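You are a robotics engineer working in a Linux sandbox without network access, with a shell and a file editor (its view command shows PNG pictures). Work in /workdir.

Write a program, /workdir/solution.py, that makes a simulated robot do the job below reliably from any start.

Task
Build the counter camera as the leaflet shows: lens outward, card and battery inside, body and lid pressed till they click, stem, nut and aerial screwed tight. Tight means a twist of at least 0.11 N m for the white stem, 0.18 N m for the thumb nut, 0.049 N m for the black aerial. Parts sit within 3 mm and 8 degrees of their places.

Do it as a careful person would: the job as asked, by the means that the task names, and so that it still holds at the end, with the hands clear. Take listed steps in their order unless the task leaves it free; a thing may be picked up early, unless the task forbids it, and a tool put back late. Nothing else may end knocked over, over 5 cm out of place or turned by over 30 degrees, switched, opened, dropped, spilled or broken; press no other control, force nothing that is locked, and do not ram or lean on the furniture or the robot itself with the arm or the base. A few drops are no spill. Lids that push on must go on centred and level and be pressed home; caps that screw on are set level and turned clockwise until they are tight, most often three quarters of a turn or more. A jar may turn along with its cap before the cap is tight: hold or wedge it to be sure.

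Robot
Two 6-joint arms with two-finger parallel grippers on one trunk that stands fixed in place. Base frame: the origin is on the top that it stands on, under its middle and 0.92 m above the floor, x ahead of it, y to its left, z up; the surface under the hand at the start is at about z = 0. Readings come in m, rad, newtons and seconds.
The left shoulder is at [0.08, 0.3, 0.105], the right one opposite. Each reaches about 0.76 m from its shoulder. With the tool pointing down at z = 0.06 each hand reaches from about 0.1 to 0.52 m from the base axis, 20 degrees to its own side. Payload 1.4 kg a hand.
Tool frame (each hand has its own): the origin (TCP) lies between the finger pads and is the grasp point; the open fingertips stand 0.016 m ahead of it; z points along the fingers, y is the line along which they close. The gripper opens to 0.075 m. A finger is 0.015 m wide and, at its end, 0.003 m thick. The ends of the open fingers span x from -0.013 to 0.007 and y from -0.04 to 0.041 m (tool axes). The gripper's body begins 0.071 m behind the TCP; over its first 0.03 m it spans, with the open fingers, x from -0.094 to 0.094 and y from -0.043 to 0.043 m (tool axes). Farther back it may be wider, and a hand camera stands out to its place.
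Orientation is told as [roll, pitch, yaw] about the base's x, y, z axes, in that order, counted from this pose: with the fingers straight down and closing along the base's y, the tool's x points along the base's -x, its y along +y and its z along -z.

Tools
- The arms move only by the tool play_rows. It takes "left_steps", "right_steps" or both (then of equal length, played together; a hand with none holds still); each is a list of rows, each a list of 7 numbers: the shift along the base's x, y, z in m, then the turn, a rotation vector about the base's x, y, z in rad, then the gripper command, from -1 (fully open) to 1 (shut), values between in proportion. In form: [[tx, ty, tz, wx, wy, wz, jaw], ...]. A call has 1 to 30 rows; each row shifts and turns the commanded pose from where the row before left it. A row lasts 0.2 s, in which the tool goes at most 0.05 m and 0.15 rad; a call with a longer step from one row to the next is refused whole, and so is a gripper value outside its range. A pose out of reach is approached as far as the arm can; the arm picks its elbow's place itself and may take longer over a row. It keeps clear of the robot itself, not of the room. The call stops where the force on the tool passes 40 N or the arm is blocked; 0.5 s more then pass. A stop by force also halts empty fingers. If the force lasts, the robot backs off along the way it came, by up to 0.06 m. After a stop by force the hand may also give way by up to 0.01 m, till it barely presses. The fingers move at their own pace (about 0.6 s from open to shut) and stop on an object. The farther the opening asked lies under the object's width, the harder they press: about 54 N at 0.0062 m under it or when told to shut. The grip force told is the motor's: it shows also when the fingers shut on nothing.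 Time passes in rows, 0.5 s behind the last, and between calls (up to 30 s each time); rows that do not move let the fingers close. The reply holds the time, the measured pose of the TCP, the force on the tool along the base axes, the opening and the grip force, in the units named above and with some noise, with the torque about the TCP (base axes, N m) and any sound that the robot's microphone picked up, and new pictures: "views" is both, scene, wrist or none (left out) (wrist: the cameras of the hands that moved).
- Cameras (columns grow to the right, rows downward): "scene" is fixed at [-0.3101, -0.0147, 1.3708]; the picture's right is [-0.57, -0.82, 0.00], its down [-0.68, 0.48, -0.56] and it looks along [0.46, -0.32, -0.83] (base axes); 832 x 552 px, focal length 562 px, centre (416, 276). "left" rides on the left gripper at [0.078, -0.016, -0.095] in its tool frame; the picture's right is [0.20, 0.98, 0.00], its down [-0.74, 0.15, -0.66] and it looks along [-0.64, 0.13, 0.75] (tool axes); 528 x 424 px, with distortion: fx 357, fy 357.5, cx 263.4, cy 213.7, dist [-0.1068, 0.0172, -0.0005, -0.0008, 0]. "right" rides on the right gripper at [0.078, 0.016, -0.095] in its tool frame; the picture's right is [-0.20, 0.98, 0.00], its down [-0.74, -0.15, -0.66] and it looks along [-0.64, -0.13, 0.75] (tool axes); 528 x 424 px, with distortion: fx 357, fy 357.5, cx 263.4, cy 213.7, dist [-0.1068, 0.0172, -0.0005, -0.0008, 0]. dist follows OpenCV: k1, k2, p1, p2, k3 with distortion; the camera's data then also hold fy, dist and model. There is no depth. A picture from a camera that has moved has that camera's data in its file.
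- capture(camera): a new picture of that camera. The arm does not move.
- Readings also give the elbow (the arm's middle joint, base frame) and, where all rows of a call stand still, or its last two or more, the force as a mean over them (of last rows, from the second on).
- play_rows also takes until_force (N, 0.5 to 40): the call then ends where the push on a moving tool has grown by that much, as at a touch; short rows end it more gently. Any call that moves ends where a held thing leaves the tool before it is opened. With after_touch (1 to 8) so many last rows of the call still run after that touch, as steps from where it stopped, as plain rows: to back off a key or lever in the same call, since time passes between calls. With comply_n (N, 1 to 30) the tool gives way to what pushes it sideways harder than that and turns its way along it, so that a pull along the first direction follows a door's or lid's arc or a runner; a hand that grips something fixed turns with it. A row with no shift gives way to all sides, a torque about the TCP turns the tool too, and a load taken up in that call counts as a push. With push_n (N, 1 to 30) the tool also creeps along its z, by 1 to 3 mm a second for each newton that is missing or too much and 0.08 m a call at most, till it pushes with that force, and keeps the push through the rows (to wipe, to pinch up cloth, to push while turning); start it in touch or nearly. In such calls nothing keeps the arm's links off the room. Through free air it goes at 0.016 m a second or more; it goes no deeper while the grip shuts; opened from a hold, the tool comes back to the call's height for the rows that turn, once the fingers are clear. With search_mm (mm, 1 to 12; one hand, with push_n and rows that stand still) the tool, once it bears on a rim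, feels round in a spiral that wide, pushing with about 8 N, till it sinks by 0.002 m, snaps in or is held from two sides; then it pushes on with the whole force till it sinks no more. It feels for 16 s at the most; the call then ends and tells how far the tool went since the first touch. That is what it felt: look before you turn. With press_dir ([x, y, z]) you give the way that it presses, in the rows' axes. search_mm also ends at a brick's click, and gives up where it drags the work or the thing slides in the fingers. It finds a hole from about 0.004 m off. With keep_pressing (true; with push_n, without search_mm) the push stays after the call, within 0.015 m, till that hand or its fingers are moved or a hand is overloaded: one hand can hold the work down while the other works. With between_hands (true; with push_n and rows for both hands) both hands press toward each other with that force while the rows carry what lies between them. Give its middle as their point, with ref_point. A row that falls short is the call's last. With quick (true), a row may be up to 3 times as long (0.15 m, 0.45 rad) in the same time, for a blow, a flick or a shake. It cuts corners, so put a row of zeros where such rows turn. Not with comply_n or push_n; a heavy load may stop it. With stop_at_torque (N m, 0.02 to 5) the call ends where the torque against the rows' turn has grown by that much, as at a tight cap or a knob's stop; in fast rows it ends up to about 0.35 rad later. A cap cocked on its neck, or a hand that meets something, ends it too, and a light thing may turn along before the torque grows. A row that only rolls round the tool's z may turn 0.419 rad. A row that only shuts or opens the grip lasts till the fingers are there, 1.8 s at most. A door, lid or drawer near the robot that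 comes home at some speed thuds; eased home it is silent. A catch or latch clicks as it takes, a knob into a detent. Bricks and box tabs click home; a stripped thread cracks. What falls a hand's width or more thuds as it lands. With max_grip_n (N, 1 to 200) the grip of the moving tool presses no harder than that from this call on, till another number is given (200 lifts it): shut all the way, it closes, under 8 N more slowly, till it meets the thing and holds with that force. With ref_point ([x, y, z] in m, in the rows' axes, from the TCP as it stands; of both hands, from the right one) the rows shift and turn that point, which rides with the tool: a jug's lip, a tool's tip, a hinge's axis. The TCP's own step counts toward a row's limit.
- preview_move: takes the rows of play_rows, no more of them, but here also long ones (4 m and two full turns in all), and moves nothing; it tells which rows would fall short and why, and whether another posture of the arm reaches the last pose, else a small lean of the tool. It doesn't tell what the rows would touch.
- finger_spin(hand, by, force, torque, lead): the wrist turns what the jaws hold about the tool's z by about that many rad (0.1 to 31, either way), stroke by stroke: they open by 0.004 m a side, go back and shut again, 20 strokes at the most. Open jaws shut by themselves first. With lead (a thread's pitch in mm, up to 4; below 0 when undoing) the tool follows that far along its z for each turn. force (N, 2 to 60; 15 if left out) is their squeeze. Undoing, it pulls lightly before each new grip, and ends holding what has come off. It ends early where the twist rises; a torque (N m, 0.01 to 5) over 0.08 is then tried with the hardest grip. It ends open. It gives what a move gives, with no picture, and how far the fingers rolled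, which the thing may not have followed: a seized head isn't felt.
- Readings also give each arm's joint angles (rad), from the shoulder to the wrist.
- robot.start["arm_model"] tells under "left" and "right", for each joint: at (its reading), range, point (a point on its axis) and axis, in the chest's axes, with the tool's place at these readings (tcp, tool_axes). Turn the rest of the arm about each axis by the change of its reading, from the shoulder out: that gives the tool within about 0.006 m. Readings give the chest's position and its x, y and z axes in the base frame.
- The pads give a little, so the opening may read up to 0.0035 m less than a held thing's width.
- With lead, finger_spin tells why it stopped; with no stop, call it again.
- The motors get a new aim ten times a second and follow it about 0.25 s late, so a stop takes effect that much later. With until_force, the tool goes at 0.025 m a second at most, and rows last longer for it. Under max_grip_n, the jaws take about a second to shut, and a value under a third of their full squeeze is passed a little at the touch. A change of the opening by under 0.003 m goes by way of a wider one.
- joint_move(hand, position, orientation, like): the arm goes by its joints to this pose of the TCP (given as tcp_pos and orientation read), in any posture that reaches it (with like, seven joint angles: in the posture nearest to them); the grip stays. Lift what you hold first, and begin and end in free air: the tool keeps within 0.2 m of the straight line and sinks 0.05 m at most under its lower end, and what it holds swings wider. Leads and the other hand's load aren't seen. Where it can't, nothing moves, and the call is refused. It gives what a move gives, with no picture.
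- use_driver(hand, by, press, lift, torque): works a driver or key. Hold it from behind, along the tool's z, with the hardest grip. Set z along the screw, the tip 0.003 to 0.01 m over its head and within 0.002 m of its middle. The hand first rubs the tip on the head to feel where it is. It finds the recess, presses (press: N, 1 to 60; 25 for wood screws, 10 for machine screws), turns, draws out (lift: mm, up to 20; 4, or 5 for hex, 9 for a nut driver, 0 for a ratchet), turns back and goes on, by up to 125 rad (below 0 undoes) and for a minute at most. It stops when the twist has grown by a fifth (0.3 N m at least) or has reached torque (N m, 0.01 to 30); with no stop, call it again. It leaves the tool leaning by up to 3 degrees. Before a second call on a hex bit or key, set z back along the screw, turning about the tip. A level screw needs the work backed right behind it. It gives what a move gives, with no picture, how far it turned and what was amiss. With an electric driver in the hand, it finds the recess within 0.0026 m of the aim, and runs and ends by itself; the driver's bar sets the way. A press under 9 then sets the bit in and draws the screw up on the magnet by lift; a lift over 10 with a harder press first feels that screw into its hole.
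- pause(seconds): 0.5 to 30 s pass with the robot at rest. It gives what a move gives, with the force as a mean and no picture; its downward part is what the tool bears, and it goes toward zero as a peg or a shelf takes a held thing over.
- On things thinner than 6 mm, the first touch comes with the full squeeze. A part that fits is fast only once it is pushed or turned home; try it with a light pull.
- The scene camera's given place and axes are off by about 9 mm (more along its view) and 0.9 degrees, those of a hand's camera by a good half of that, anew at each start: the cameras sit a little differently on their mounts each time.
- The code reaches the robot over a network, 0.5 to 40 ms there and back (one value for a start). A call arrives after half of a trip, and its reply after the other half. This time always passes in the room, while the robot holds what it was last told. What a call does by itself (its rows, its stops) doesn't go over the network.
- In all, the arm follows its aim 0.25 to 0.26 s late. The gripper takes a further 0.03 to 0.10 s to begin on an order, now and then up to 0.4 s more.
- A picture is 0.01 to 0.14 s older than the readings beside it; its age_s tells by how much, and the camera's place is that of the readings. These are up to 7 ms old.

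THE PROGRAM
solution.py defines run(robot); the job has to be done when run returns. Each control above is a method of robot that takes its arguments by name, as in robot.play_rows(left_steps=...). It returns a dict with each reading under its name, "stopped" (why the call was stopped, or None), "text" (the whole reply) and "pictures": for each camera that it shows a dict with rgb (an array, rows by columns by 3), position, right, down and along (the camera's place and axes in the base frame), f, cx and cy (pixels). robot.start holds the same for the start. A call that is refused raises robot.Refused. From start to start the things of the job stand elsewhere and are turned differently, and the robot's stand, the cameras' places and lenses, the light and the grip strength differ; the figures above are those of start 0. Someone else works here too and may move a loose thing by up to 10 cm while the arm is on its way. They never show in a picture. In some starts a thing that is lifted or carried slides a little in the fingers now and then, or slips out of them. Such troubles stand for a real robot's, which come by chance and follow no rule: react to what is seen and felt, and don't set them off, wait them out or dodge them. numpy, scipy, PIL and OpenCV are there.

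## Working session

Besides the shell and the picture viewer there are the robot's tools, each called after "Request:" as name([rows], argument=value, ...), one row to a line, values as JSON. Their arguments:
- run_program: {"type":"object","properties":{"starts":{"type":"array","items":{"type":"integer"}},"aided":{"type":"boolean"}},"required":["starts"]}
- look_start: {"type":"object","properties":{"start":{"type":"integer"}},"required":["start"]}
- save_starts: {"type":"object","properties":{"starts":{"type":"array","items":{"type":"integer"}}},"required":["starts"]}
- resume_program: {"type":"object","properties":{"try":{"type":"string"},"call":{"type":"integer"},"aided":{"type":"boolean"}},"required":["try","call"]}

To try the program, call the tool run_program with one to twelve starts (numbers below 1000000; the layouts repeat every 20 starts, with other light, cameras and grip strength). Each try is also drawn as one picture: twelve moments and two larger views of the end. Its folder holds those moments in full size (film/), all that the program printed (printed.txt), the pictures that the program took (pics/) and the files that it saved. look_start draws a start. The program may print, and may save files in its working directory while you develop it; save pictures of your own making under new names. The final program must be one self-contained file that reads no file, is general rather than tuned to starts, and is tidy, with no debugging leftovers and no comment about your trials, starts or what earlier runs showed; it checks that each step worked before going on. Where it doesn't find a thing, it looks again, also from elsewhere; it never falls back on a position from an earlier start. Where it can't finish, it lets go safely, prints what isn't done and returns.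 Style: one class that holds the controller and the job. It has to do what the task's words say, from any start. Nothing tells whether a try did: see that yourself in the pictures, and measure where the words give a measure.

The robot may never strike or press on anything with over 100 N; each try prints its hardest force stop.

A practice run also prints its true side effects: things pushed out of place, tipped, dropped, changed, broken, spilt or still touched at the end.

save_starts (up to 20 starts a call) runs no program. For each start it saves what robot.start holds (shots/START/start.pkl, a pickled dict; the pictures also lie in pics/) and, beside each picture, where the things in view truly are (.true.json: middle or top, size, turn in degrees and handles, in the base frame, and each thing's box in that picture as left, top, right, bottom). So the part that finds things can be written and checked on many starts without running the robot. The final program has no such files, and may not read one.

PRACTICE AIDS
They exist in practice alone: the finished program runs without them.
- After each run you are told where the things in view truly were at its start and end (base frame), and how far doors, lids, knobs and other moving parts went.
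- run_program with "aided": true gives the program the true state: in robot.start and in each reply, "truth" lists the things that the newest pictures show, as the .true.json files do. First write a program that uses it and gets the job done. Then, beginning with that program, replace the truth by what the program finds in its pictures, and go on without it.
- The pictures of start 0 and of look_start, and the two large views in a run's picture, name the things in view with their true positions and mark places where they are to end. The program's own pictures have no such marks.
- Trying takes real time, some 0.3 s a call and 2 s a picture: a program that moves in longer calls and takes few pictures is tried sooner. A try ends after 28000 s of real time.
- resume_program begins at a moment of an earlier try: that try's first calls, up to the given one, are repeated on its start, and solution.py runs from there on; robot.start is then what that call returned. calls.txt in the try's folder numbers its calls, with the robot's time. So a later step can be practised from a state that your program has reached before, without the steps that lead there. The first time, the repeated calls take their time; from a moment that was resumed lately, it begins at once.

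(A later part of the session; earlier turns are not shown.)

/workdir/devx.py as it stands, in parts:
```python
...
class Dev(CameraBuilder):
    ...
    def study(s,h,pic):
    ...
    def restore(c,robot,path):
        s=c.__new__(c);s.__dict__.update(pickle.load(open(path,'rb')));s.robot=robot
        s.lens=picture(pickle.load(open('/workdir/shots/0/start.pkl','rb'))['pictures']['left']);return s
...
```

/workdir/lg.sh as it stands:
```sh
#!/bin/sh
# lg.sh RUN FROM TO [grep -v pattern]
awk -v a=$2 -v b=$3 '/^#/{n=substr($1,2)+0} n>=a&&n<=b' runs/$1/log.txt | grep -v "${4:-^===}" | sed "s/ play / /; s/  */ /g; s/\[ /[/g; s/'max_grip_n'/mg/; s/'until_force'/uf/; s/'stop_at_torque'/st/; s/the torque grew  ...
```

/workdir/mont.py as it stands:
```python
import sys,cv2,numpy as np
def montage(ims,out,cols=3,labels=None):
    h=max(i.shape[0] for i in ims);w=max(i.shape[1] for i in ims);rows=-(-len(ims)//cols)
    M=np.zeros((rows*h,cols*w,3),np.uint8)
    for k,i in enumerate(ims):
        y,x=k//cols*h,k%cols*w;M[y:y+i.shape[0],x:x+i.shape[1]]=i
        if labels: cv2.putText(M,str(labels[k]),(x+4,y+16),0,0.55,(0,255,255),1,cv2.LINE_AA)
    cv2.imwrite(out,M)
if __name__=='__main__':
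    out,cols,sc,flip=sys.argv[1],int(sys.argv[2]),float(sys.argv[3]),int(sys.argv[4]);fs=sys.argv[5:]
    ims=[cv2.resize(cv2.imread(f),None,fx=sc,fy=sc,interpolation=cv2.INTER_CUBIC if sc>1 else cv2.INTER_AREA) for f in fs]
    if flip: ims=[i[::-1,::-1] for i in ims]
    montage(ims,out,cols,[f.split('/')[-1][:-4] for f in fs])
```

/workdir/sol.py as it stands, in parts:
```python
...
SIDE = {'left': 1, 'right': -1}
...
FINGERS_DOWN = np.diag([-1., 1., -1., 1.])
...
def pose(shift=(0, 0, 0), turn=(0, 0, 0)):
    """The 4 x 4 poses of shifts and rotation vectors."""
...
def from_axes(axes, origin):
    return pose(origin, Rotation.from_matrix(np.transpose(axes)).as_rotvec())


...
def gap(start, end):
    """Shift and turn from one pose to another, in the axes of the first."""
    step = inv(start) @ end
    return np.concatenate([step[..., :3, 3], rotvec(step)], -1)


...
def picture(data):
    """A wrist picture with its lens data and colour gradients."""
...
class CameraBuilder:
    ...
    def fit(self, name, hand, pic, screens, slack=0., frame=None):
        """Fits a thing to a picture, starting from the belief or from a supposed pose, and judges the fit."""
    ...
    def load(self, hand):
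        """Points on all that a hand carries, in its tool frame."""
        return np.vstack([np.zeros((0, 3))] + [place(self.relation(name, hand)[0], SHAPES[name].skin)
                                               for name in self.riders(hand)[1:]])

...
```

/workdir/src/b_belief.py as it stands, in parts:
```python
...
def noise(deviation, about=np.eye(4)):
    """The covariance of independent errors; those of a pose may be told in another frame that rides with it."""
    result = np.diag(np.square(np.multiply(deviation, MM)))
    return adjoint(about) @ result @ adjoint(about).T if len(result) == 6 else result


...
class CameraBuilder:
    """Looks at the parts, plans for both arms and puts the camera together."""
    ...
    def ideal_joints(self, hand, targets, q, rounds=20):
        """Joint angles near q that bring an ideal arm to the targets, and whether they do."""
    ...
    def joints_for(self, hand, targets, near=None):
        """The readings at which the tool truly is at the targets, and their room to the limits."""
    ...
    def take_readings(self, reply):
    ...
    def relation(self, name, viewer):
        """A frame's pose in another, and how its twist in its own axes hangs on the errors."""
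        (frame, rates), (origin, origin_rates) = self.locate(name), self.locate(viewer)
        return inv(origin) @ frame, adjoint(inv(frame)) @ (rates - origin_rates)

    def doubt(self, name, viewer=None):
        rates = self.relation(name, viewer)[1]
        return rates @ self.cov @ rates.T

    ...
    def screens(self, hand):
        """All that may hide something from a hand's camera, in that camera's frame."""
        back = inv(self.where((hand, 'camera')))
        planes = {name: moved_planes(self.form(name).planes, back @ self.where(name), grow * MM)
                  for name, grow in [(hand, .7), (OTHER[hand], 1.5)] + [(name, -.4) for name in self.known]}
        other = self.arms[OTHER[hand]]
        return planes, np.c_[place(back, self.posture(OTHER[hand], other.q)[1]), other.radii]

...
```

```bash
cd /workdir; W=135 ./lg.sh 019_start28 492 512 xxx; W=135 ./lg.sh 019_start28 680 702 look; grep "^236\|^ *236" runs/019_start34/calls.txt | cut -c1-500; python3 mont.py v/m.png 3 .5 0 runs/019_start28/ov_503.jpg runs/019_start28/ov_504.jpg runs/019_start28/ov_695.jpg runs/019_start28/ov_696.jpg runs/019_start28/ov_70[12].jpg 2>&1 | tail -1; ls runs/019_start28/ov_{49,50,69,70}*|xargs -n1 basename | tr '\n' ' '
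```

```text
#492 look l left:106/90/0 body:211/63/16 arm:78/73/9w boar:11/76/8! batt:55/95/6 foot:81/74/18 card:19/57/21! nut:51/89/1 stem:37/72/0 
#493 r n9 [183.1 -115.5 218.4] F[-1 -1 3] M0.01 w33.6 g26 
#494 r n1 [183.3 -114.8 217.8] F[-1 -5 9] M0.09 w33.6 g27 
#495 r n1 [183.9 -113.8 216.2] F[-1 -4 7] M0.03 w33.6 g26 
#496 r n1 [184.4 -113.7 216.4] F[-1 -4 8] M-0.02 w33.6 g26 
#497 look r body:147/45/30! batt:51/98/0
#498 look l left:106/91/0 body:198/57/7 arm:47/78/0 boar:11/82/0 batt:54/97/1w foot:82/72/2 nut:51/85/0 card:21/54/30! stem:39/72/0 blo
#499 r n3 [186.3 -108.7 216.5] F[-2 -4 10] M0.10 w33.6 g26 
#500 r n1 [186.4 -107.8 216.6] F[-1 -6 9] M0.13 w33.6 g26 
#501 r n1 [186.8 -107.3 216.6] F[-2 -4 10] M0.05 w33.6 g26 
#502 r n1 [187.1 -106.7 216.5] F[-2 -4 10] M0.04 w33.6 g26 
SLID 503 battery [-0.3 -3 -2 -29.4 0.1 11.2]
#503 look r body:151/46/15! batt:59/91/11
#504 look l left:106/91/0 body:198/61/0 arm:61/85/0 boar:11/92/0 batt:55/97/6 foot:80/78/0 nut:51/89/0 card:20/47/32! stem:38/76/0 bloc
#505 r n1 [189 -103.1 219.6] F[-1 -3 10] M0.02 w33.6 g26 
#506 r n1 [189.5 -103.1 219.7] F[-1 -2 10] M0.01 w33.6 g26 
#507 r n1 [190 -102.7 218.9] F[-2 -4 7] M0.03 w33.6 g27 
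#508 r n1 [190.5 -103.3 219.7] F[-2 -2 9] M0.02 w33.5 g27 
#509 r n4 [192.3 -99.7 216.8] F[-2 -3 10] M0.01 w33.5 g27 
#510 r n3 [192 -100.2 219.5] F[-1 0 6] M-0.04 w33.5 g26 
#511 r n2 [192.1 -100.2 219.3] F[-1 -1 7] M0.08 w33.5 g27 
FEEL 508 battery [0.9 4.6 57.9 28.8 -14.1 0.7] False 3 -> [2.8 8.6 56.9]
#512 r n2 [190.9 -100.2 220.3] F[1 -0 0] M0.06 w33.5 g26 
SLID 513 battery [-1.2 -6 0.8 -144.4 25.3 -8.3]
#680 l n16 [332.1 353.9 239.7] F[-1 -1 -1] M0.02 w74.8 g0 
#681 r n27 [192.4 -81.6 220.1] F[2 1 1] M-0.02 w55.5 g32 
#683 l n16 [171.7 10.4 204.5] F[0 -0 0] M0.04 w74.8 g0 
#686 r n7 [194.1 -73 198.5] F[-0 0 -0] M0.01 w55.5 g32 
#687 r n1 [193.5 -71.2 197.3] F[-0 -0 0] M0.01 w55.5 g32 
#690 r n5 [192.4 -73.9 193.9] F[-1 2 8] M-0.08 w55.5 g32 
#691 r n1 [193.4 -77 193.3] F[-1 0 9] M0.00 w55.5 g32 heard: pop
HEARD 691 ['pop'] 0
#692 r n1 [193.6 -81 191.8] F[-2 -1 7] M-0.04 w55.5 g32 
#693 r n1 [195.2 -80.6 191.1] F[-1 -2 9] M-0.01 w55.5 g32 
SLID 695 lid [-0.3 1.5 -6.9 -25.6 12.8 -7.9]
#696 r n2 [198.2 -82.1 182.9] F[1 1 1] M-0.01 w55.5 g32 
#697 r n1 [195 -86.7 189 ] F[-1 0 -1] M-0.03 w55.5 g32 
#698 r n1 [194.4 -86.3 189.3] F[0 -1 -1] M0.01 w55.5 g32 
#699 r n1 [194.4 -85.7 190.3] F[-0 -0 -1] M-0.04 w55.5 g32 
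#700 r n4 [194.2 -85.8 183.4] F[1 0 0] M0.03 w55.5 g32 
FEEL 699 lid [0.6 -0.9 8.7 -1 -1.6 -1.7] True 1 -> [0.5 -1.1 1.8]
SLID 701 lid [-0.3 -2.3 7.1 11 2.4 26.7]
236 439.1 s play_rows

ov_491.jpg ov_492.jpg ov_497.jpg ov_498.jpg ov_503.jpg ov_504.jpg ov_694.jpg ov_695.jpg ov_701.jpg ov_702.jpg ov_704.jpg ov_705.jpg ov_708.jpg ov_709.jpg 
```

```bash
cd /workdir; python3 mont.py v/m.png 3 .5 0 runs/019_start28/ov_{491,492,498,694,695,702}.jpg; W=175 ./lg.sh 019_start28 474 492 xxx | grep look;  W=175 ./lg.sh 019_start28 484 493 look; grep "DONE battery" runs/019_start28/log.txt
```

```text
#474 look l left:106/90/0 body:178/77/0 arm:33/88/0 foot:34/97/1 nut:33/76/0 card:10/81/0 bloc:22/86/0 lid:81/93/0 batt:71/99/0
#477 look r righ:94/84/0 body:203/82/1 card:22/84/1 boar:263/70/2 foot:19/100/2 lid:10/94/0 batt:71/90/0
#478 look l left:106/88/0 body:201/79/0 arm:34/88/0 foot:34/100/0 nut:33/80/0 card:22/91/0 bloc:21/95/0 lid:81/93/0 batt:71/99/0
#480 look r righ:100/92/0 body:24/91/3 arm:66/69/4w boar:296/70/6 batt:65/98/1 foot:114/76/0 stem:52/96/2 nut:33/81/6w aeri:82/91/17
#483 look r righ:100/90/0 body:13/69/5! lid:29/100/0 arm:45/84/0 boar:285/58/9 batt:65/95/1 foot:97/71/3 stem:61/90/3 nut:16/62/1! aeri:81/85/13
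#489 look r body:116/60/26! batt:51/96/1w
#491 look r body:119/65/8w batt:51/98/0
#492 look l left:106/90/0 body:211/63/16 arm:78/73/9w boar:11/76/8! batt:55/95/6 foot:81/74/18 card:19/57/21! nut:51/89/1 stem:37/72/0 bloc:73/73/4 lid:81/89/1
#484 r n1 [344.9 -45.6 50.9] F[-1 1 0] M0.02 w50.3 g0 
#485 r n1 [344.2 -45.2 49.5] F[1 1 0] M-0.01 w33.6 g26 {mg: 30} 
#486 r n4 [342.5 -45.8 77.9] F[-3 -2 -3] M0.02 w33.6 g26 
#487 r n1 [343.8 -46.1 85.7] F[-2 -1 -2] M-0.06 w33.6 g26 
#488 r n15 [190.3 -105.8 242 ] F[1 0 0] M0.00 w33.6 g26 
#490 l n9 [198.2 -12.2 241.7] F[-1 0 -1] M0.00 w74.8 g0 
#493 r n9 [183.1 -115.5 218.4] F[-1 -1 3] M0.01 w33.6 g26 
DONE battery [191 -88 154] y-3 t1 | true [192, -74, 154] -3.0 0 rise -1.0 foot -160 stem-foot 33 arm-stem 125 nut-stem -60
```

View /workdir/v/m.png

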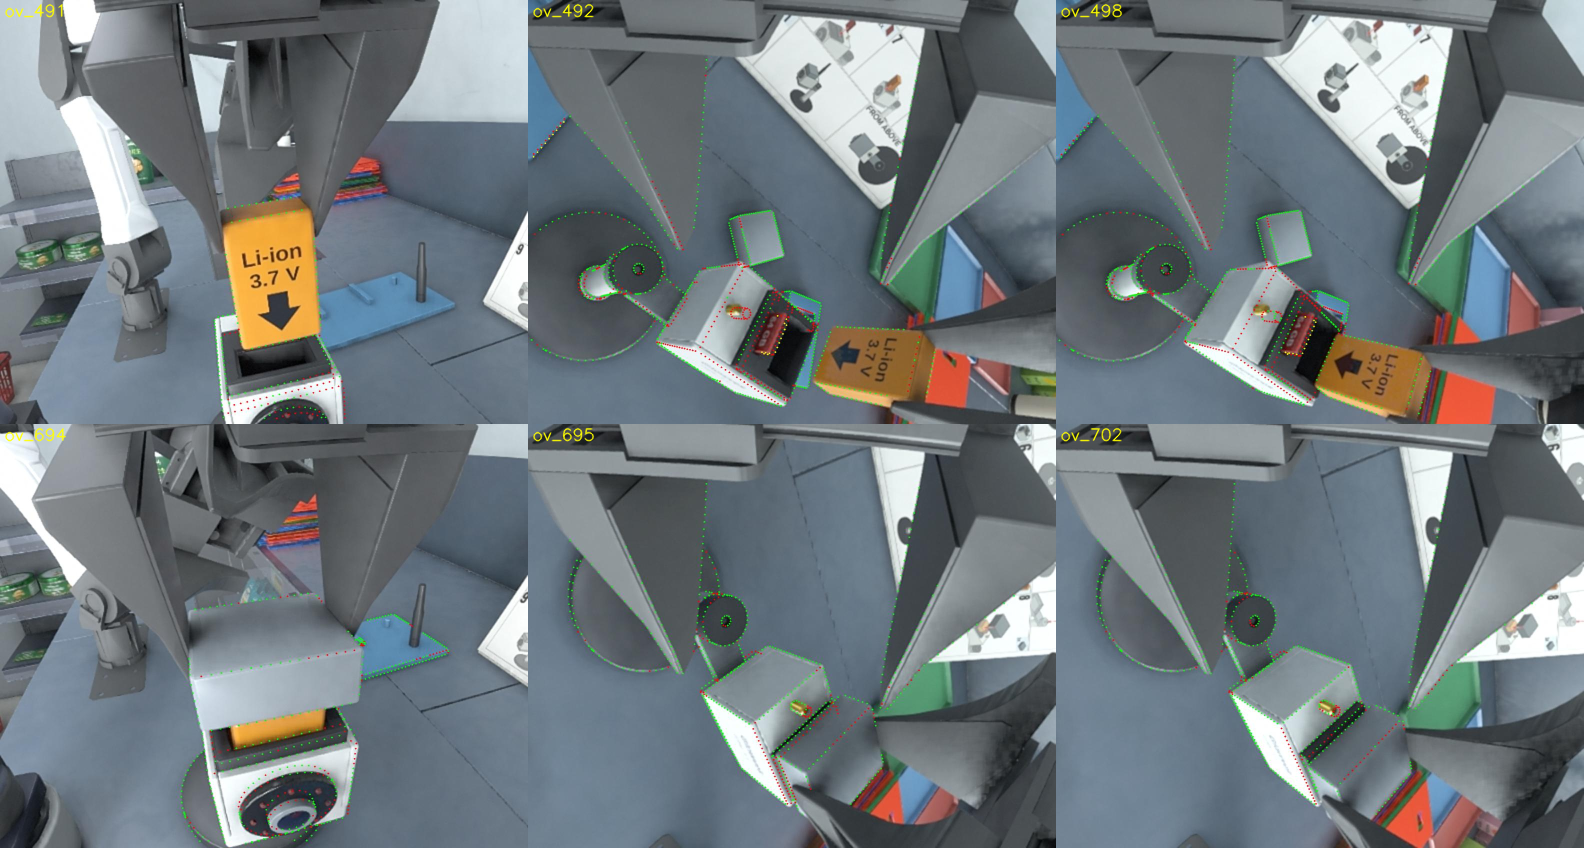

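```bash
cd /workdir; cat det.py | cut -c1-220; ls runs/019_start28/pics | sed -n '200,206p'; ls runs/019_start28/pics | wc -l; python3 -c "
import json,glob
f=sorted(glob.glob('runs/019_start28/pics/*.json'))[50];print(f,json.load(open(f)))" | cut -c1-600; du -sh runs; df -h . | tail -1
```

```text
"""replay random survey pictures through study+search"""
from tk import *
from devx import tpose as tp,NAMES as NM
from mont import montage
PER={'foot':1e-3,'stem':1e-3,'nut':1e-3,'aerial':1e-3,'lid':np.pi,'battery':np.pi,'card':np.pi}
ims=[];lab=[]
for s in map(int,sys.argv[2:]):
    L=pickle.load(open(f'runs/005_start{s}/log.pkl','rb'));T={NM[o['name']]:tp(o) for n,k,r in L for o in r.get('truth',[]) if o['name'] in NM}
    V=pickle.load(open(f'v/V{s}.pkl','rb'))[0];S=[];last=None
    for n,k,r in L[1:]:
        if 'left_tcp_pos' in r:last=r
        S+=[(last,h,d) for h,d in r['pictures'].items() if h!='scene']
    S=[x for x,w in zip(S,V) if w.C[2,3]>.21 and w.C[2,2]<-.55]
    for seed in range(int(sys.argv[1])):
        rng=np.random.default_rng(seed);c=CameraBuilder(Record(start=L[0][2]));t=time.time();ev=[]
        def err(k):
            m=SHAPES[k].middle[None];return norm(place(c.where(k),m)-place(T[k],m))*1e3,abs(wrapped(heading(c.where(k))-heading(T[k]),PER.get(k,2*np.pi)))/DEG
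        ad=c.adopt
        def adopt(k,h,f):
            ad(k,h,f);d,y=err(k);bad=d>45 or y>14;ev.append('%d:%s%s'%(i,k[:4],'(BAD d%d y%d m%.2f s%.2f)'%(d,y,f.merit,f.shown) if bad else ''))
            if bad:
                im=(255*(pic.rgb[...,::-1]/255.)**.7).astype(np.uint8)
                for u,v in f.seen.pixels:cv2.circle(im,(int(u),int(v)),1,(0,0,255),-1)
                ims.append(cv2.resize(im[::-1,::-1],None,fx=.6,fy=.6));lab.append('%d.%d %s'%(s,seed,k))
        c.adopt=adopt
        for i,j in enumerate(rng.permutation(len(S))[:30]):
            r,h,d=S[j];c.take_readings(r);pic=picture(d);c.search(h,pic,c.study(h,pic))
            if min(c.trust.values())>=2:break
        print(s,seed,'views',i+1,'t%.0f'%(time.time()-t),*ev,'| open',[k for k in c.trust if c.trust[k]<2],'wrong',['%s %d %d'%(k,*err(k)) for k in c.known if err(k)[0]>12 or err(k)[1]>6],flush=True)
if ims:montage(ims[:18],'v/d%s.png'%sys.argv[2],6,lab)
208_left.png
209_right.json
209_right.png
216_left.json
216_left.png
217_right.json
217_right.png
598
runs/019_start28/pics/1094_right.json {'position': [0.1818, -0.1951, 0.2441], 'right': [-0.9819, 0.1547, 0.1092], 'down': [0.1321, 0.1459, 0.9805], 'along': [0.1357, 0.9771, -0.1637], 'f': 357.0, 'cx': 263.4, 'cy': 213.7, 'fy': 357.5, 'dist': [-0.1068, 0.0172, -0.0005, -0.0008, 0], 'model': 'radial', 'age_s': 0.085}
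2.6G	runs
/dev/vda        252G  4.9G   77G   6% /
```

```bash
cd /workdir; cat > rp.py <<'EOF'
"""offline helpers: load saved pictures, set readings from them"""
from devx import *
import json,glob
from PIL import Image
def load(run,n):
    f=glob.glob(f'/workdir/runs/{run}/pics/{n:03d}_*.json')[0];d=json.load(open(f));d['rgb']=np.array(Image.open(f[:-4]+'png').convert('RGB'))
    return f.split('_')[-1][:-5],d
def nominal(h):
    st=pickle.load(open('/workdir/shots/0/start.pkl','rb'));c=CameraBuilder(Record(start=st));return c.value[h,'camera']
def goto(c,h,d):
    T=from_axes([d['right'],d['down'],d['along']],d['position'])@inv(nominal(h));r=dict(c.reply)
    q,m=None,None
    for near in(c.arms[h].q,c.joints_for(h,T)[0]):
        q,ok=c.ideal_joints(h,T,near,60)
        if ok and (q>c.arms[h].limits[0]-.02).all() and (q<c.arms[h].limits[1]+.02).all():break
    r[h+'_tcp_pos']=T[:3,3];r[h+'_orientation']=Rotation.from_matrix((T@FINGERS_DOWN)[:3,:3]).as_euler('xyz');r[h+'_joint angles']=np.insert(q,2,0);c.take_readings(r)
EOF
cat > t5.py <<'EOF'
from rp import *
os.chdir('/tmp')
run='019_start28'
for tag in('stem','nut','body','battery','lid'):
    c=Dev.restore(Record(),f'/workdir/runs/{run}/snap_{tag}.pkl')
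    for h in SIDE:print(tag,h,'base',gap(pose(c.arms[h].points[0]),c.value[h,'base'])*1e3,'off',c.value[h,'joints'][:6]*1e3,'give',c.value[h,'joints'][6:10]*1e3,'cam',gap(nominal(h),c.value[h,'camera'])*1e3)
c=Dev.restore(Record(),f'/workdir/runs/{run}/snap_battery.pkl');c.pics=False
for n in(480,483,489,491):
    h,d=load(run,n);goto(c,h,d);pic=picture(d)
    if n>483:
        c.arms[h].width=.0336;sc=c.screens(h);print(n,'prior sd',np.sqrt(c.doubt('body',(h,'camera')).diagonal())*1e3)
        for k in(0,1,2,3):
            f=c.fit('body',h,pic,sc,noise(np.array((3,3,3,10,10,10))*k));print(k,'%.2f %d'%(f.quality,f.count),gap(c.relation('body',(h,'camera'))[0],f.frame)*1e3)
    else:c.study(h,pic)
EOF
python3 t5.py; W=170 ./lg.sh 019_start28 1 478 xxx | grep "look r" | tail -32 | cut -c1-140 | awk 'NR%4==0'
```

```text
stem left base [  1.   -6.1   0.4   1.3 -10.   -4.5] off [  7.2   4.5  -6.4  -8.6  16.1 -51.8] give [ 0.8  1.1  4.8 11.2] cam [-2.9  3.2 -1.7  1.5 -5.8  6.6]
stem right base [ -0.7  -4.7  -2.4   9.2 -30.3  -1. ] off [-1.5 18.5 -4.1  0.6 20.6 60.5] give [ 0.6  1.5  5.5 12.3] cam [ 0.5 -2.5 -7.1  7.8 -2.4  6.2]
nut left base [ -0.7 -15.8   1.8   1.2 -12.1  -2.8] off [  4.4   6.9  -3.9 -13.8  17.7 -48.7] give [ 0.7  1.6  4.3 11.3] cam [-2.7  3.2 -1.8  0.9 -7.4  7.2]
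nut right base [  0.4 -14.1  -1.4   6.9 -25.4  -0.1] off [-0.  14.6  6.1 -6.3 18.1 58.2] give [ 0.4  0.5  9.9 13.7] cam [ 0.5 -2.7 -7.1  6.4 -2.   5.7]
body left base [ -0.9 -16.    1.3   1.5 -14.3  -3. ] off [  4.7   6.7  -3.5 -14.6  16.8 -47.4] give [ 0.6  1.7  4.8 12.7] cam [-2.8  3.3 -1.7  1.8 -6.7  6.9]
body right base [  1.1 -14.7  -1.5   8.5 -21.7   1.2] off [ 2.   2.3 12.5 -9.  19.1 62.2] give [ 1.3  0.3  9.5 15.6] cam [ 0.3 -2.8 -7.1  5.3 -0.6  5.6]
battery left base [ -1.2 -16.7   0.1   1.6 -14.7  -2.1] off [  3.4   5.3  -7.7 -10.5  16.7 -49.4] give [ 0.6  2.   3.2 11.9] cam [-2.8  3.2 -1.8  1.4 -6.5  6.7]
battery right base [  0.9 -14.9  -1.9   6.8 -20.4   1.1] off [ 1.9  2.  10.4 -7.7 17.6 61.7] give [ 1.1  0.4  8.8 16.7] cam [ 0.3 -2.8 -7.1  5.2 -0.6  5.8]
lid left base [ -1.5 -17.3  -0.5   0.8 -15.1  -1.4] off [  2.2   5.9 -13.   -8.8  16.7 -51. ] give [ 0.5  2.9  0.8 11.8] cam [-3.   3.3 -1.7  1.2 -5.5  6. ]
lid right base [  1.2 -15.2  -1.7   7.3 -20.4   1.5] off [ 2.5  3.6 11.9 -7.6 17.3 61.5] give [ 1.  -0.   7.6 17.8] cam [ 0.3 -2.9 -7.1  5.  -0.8  5.7]
#329 look r righ:103/91/0 arm:121/77/9 foot:84/83/0 lid:64/99/0 stem:26/76/0 batt:63/93/0 nut:36/41/6!
#358 look r righ:103/91/0 arm:111/82/14 foot:85/79/0 lid:62/99/0 stem:25/84/0 batt:63/92/0 nut:36/55/7!
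#385 look r righ:103/89/0 arm:98/87/5 foot:83/75/3 lid:62/99/0 stem:33/84/0 batt:63/93/0 nut:38/57/4!
#406 look r righ:92/91/0 body:267/84/3 leaf:34/70/1
#424 look r body:238/84/0 arm:32/93/1 foot:28/89/1 boar:81/83/4 lid:9/90/1 batt:71/94/0 aeri:82/98/0
#441 look r righ:92/85/0 bloc:107/93/0 card:26/90/1 lid:61/94/0 batt:71/83/0
#457 look r body:164/68/8w card:32/99/0w boar:194/72/5 foot:19/94/2 lid:15/94/0 batt:63/100/0
#477 look r righ:94/84/0 body:203/82/1 card:22/84/1 boar:263/70/2 foot:19/100/2 lid:10/94/0 batt:71/90/0Traceback (most recent call last):
  File "/workdir/t5.py", line 9, in <module>
    h,d=load(run,n);goto(c,h,d);pic=picture(d)
        ~~~~^^^^^^^
  File "/workdir/rp.py", line 6, in load
    f=glob.glob(f'/workdir/runs/{run}/pics/{n:03d}_*.json')[0];d=json.load(open(f));d['rgb']=np.array(Image.open(f[:-4]+'png').convert('RGB'))
      ~~~~~~~~~~~~~~~~~~~~~~~~~~~~~~~~~~~~~~~~~~~~~~~~~~~~~^^^
IndexError: list index out of range
```

```bash
cd /workdir && ls && wc -l src/*.py && cat mk.sh rep.sh lg.sh && cat devx.py
```

```text
__pycache__
ba.py
ba2.py
col.py
common.py
det.py
det2.py
dev.py
devx.py
fake.py
fing.pkl
fing.py
fit_0.pkl
fit_12.pkl
fit_16.pkl
fit_23.pkl
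fit_8.pkl
fit_9.pkl
kc.py
kin.py
kj.py
leaf.py
lg.sh
mk.sh
mkv.py
mock.py
models.py
mont.py
patch1.py
patch2.py
pics
rect.py
rep.sh
replay.py
rp.py
runs
shots
show.py
sol.py
soldev.py
solution.py
src
src_old1
src_old2
src_old3
start0
state.pkl
t1.py
t2.py
t3.py
t4.py
t5.py
tab.py
tk.py
v
vis.py
zoom.py
   473 src/a_geometry.py
   372 src/b_belief.py
   189 src/b_find.py
   344 src/c_motion.py
   126 src/d_plan.py
   406 src/e_job.py
  1910 total
cat /workdir/src/[a-z]_*.py > /workdir/sol.py
#!/bin/sh
# short digest of runs: rep.sh NNN
for d in runs/$1*; do echo "== $d: $(grep -c ADOPT $d/log.txt) adopt; $(grep snapshot $d/log.txt | grep -v back | awk '{printf "%s@%s ",$3,$5}') $(grep snapshot $d/log.txt | tail -1 | awk '{print $6,$7}')"; grep -A1 "PRINT\|Error" $d/log.txt | grep -v "^--\|^#" | sed 's/PRINT Setback: //; s/=== snapshot back[0-9]* call/@/; s/ t[0-9]* cpu[0-9]*//' | tr '\n' ' ' | cut -c1-700; echo; grep HEARD $d/log.txt | sed "s/HEARD //; s/[][']//g" | tr '\n' ';'; echo; done
#!/bin/sh
# lg.sh RUN FROM TO [grep -v pattern]
awk -v a=$2 -v b=$3 '/^#/{n=substr($1,2)+0} n>=a&&n<=b' runs/$1/log.txt | grep -v "${4:-^===}" | sed "s/ play / /; s/  */ /g; s/\[ /[/g; s/'max_grip_n'/mg/; s/'until_force'/uf/; s/'stop_at_torque'/st/; s/the torque grew by the amount asked; cm/TQ/; s/ t[0-9]* / /; s/\.\([] ]\)/\1/g" | cut -c1-${W:-150}
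"""development hooks: logging, truth, overlays, snapshots"""
import os
os.environ.setdefault('OMP_NUM_THREADS','1');os.environ.setdefault('OPENBLAS_NUM_THREADS','1')
import sys,pickle,time,traceback,builtins
sys.path.insert(0,'/workdir')
import sol
from sol import *
cv2.setNumThreads(1)
np.set_printoptions(linewidth=220,suppress=True,precision=1)
NAMES={'round black foot':'foot','grey arm':'arm','red memory card':'card','orange battery':'battery','white stem':'stem','thumb nut':'nut','white camera body':'body','grey lid':'lid','black aerial':'aerial','blue parts board':'board','blue parts block':'block','camera leaflet':'leaflet'}
def say(*a):
    with open('log.txt','a') as f: builtins.print(*a,file=f)
def _print(*a):
    say('PRINT',*a)
    if not str(a[0]).startswith('Setback'):builtins.print(*a)
sol.print=_print
def tpose(t): return pose(t['centre'],Z*np.radians(t['yaw']))@lifted(-t['size'][2]/2)
class Dev(CameraBuilder):
    n=0;truth={};t=0;pics=True
    def call(s,tool,**k):
        try:r=super().call(tool,**k)
        except s.robot.Refused as e:
            s.n+=1;say('#%d'%s.n,'REFUSED',tool,str(e)[:200]);raise
        s.n+=1;s.t=r.get('t',s.t)
        for o in r.get('truth',[]):
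            if o['name'] in NAMES:
                n=NAMES[o['name']];old=s.truth.get(n);s.truth={**s.truth,n:o}
                if old and s.parent[n] is None and (norm(np.subtract(old['centre'],o['centre']))>.008 or abs(old['tilt']-o['tilt'])>10):say('MOVED',s.n,n,old['centre'],old['yaw'],o['centre'],o['yaw'],o['tilt'])
        if tool=='capture':return r
        extra=[l for l in r['text'].split('\n') if l.strip() and not any(l.startswith(a) for a in('t:','left_','right_','chest','left joints','right joints'))]
        hs=[h for h in SIDE if h+'_steps' in k or k.get('hand')==h]
        o={a:(round(float(b),3) if isinstance(b,float) else b) for a,b in k.items() if 'steps' not in a and a not in('hand','position','orientation','like','press_dir')}
        ex=' | '.join(extra).replace('the commanded pose is now the measured one','cm').replace('stopped in row','STOP').replace(' hand)',')')[:300]
        say('#%d'%s.n,'t%.0f'%s.t,tool[:4],*['%s n%d %s F%s M%.2f w%.1f g%.0f'%(h[0],len(k.get(h+'_steps',[])),place(s.where(h),PAD[None])[0]*1e3,np.array(r[h+'_contact_force']).round(),r[h+'_torque'][2],r[h+'_width']*1e3,r[h+'_gripper_force']) for h in hs if h+'_torque' in r],o or '',ex)
        if 'heard' in r['text']:say('HEARD',s.n,re.findall('heard: (.*)',r['text']),s.latches)
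        return r
    def study(s,h,pic):
        held={a.holds:s.value[a.holds] for a in s.arms.values() if a.holds};f=super().study(h,pic)
        for k,v in held.items():
            g=gap(v,s.value[k])*1e3
            if norm(g[:3])>3.5 or norm(g[3:])>100:say('SLID',s.n,k,g)
        say('#%d'%s.n,'  look',h[0],' '.join('%s:%d/%d/%d%s'%(k[:4],v.count,v.quality*100,v.surprise,('w' if v.wide else '')+('' if v.good else '!')) for k,v in f.items()))
        if s.pics:
            im=cv2.resize(pic.rgb[...,::-1],None,fx=2,fy=2,interpolation=cv2.INTER_CUBIC);im=cv2.LUT(im,(255*(np.arange(256)/255.)**.75).astype(np.uint8))
            for k,v in f.items():
                for (a,b),hit in zip(v.seen.pixels*2+.5,v.hits):cv2.circle(im,(int(a*8),int(b*8)),9,((0,255,0) if v.good else (0,255,255)) if hit else (0,0,255),-1,cv2.LINE_AA,3)
            cv2.imwrite('ov_%03d.jpg'%s.n,im[::-1,::-1],[1,75])
        return f
    def adopt(s,name,hand,fit):
        super().adopt(name,hand,fit);say('ADOPT',s.n,s.tell(name),'merit %.2f'%fit.merit)
    def tell(s,k):
        T=s.where(k);o=s.truth.get(k);c=place(T,SHAPES[k].middle[None]*(0,0,1))[0]
        return '%s %s y%.0f t%.0f'%(k,(c*1e3).round().astype(int),heading(T)/DEG,np.arccos(min(T[2,2],1))/DEG)+(' | true %s %s %s'%([round(v*1e3) for v in o['centre']],o['yaw'],o['tilt']) if o else '')
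    def snapshot(s,tag):
        pickle.dump({k:v for k,v in s.__dict__.items() if k!='robot' and k!='lens'},open('snap_%s.pkl'%tag,'wb'));say('=== snapshot',tag,'call',s.n,'t%.0f'%s.t,'cpu%.0f'%time.process_time())
    @classmethod
    def restore(c,robot,path):
        s=c.__new__(c);s.__dict__.update(pickle.load(open(path,'rb')));s.robot=robot
        s.lens=picture(pickle.load(open('/workdir/shots/0/start.pkl','rb'))['pictures']['left']);return s
    def survey(s):
        super().survey()
        for k in s.known:say('   ',s.tell(k),'trust',s.trust[k])
    def assemble(s,name):
        s.snapshot(name);super().assemble(name);say('DONE',s.tell(name),'rise %.1f'%(s.rise(name)*1e3),s.yaws())
    def yaws(s):
        y={k:s.truth.get(k,{}).get('yaw',0) for k in SHAPES};w=lambda a,b:'%s-%s %.0f'%(a,b,wrapped(y[a]-y[b],360))
        return 'foot %.0f '%y['foot']+' '.join(w(a,b) for a,b in(('stem','foot'),('arm','stem'),('nut','stem'),('aerial','body')) if a in s.mounted)
    def retighten(s):
        s.snapshot('retighten');say('BEARINGS',np.array(s.bearings)/DEG);super().retighten();say('FINAL',s.yaws())
    def rearm(s,name,height):
        say('REARM',s.n,name,height);super().rearm(name,height)
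    def choose_bearing(s):
        super().choose_bearing();say('bearing %.0f'%(heading(s.where('stem'))/DEG))
    def pick(s,h,name,k):
        g=grips(name);say('PICK',s.n,h,name,'yaw %.0f pitch %.0f'%(g.yaws[k]/DEG,g.pitches[k]/DEG));super().pick(h,name,k)
    def feel_in(s,h,a):
        n=s.arms[h].holds;m=gap(s.seat(n),s.where(n))*1e3;k=s.n;r=super().feel_in(h,a);say('FEEL',k,n,m,r,s.n-k,'->',gap(s.seat(n),s.where(n))[:3]*1e3);return r
    def stroke(s,name,plan,q):
        r=super().stroke(name,plan,q);say('stroke',s.n,name,len(plan.tools),r,'sq%.0f rise %.1f'%(q,s.rise(name)*1e3),'foot',s.truth.get('foot',{}).get('yaw'));return r
    def back_off(s):
        s.snapshot('back%d'%s.n);super().back_off()
    def carry_on(s):
        try:
            for name in SEATS:
                if name not in s.done:s.assemble(name)
            s.retighten();_print('The camera is built.')
        except RuntimeError as e:_print('Giving up',e,s.done)
        s.stand_back()
def guard(f):
    def run(robot):
        try:f(robot)
        except BaseException:say(traceback.format_exc());builtins.print('EXC',traceback.format_exc()[-300:])
    return run
```

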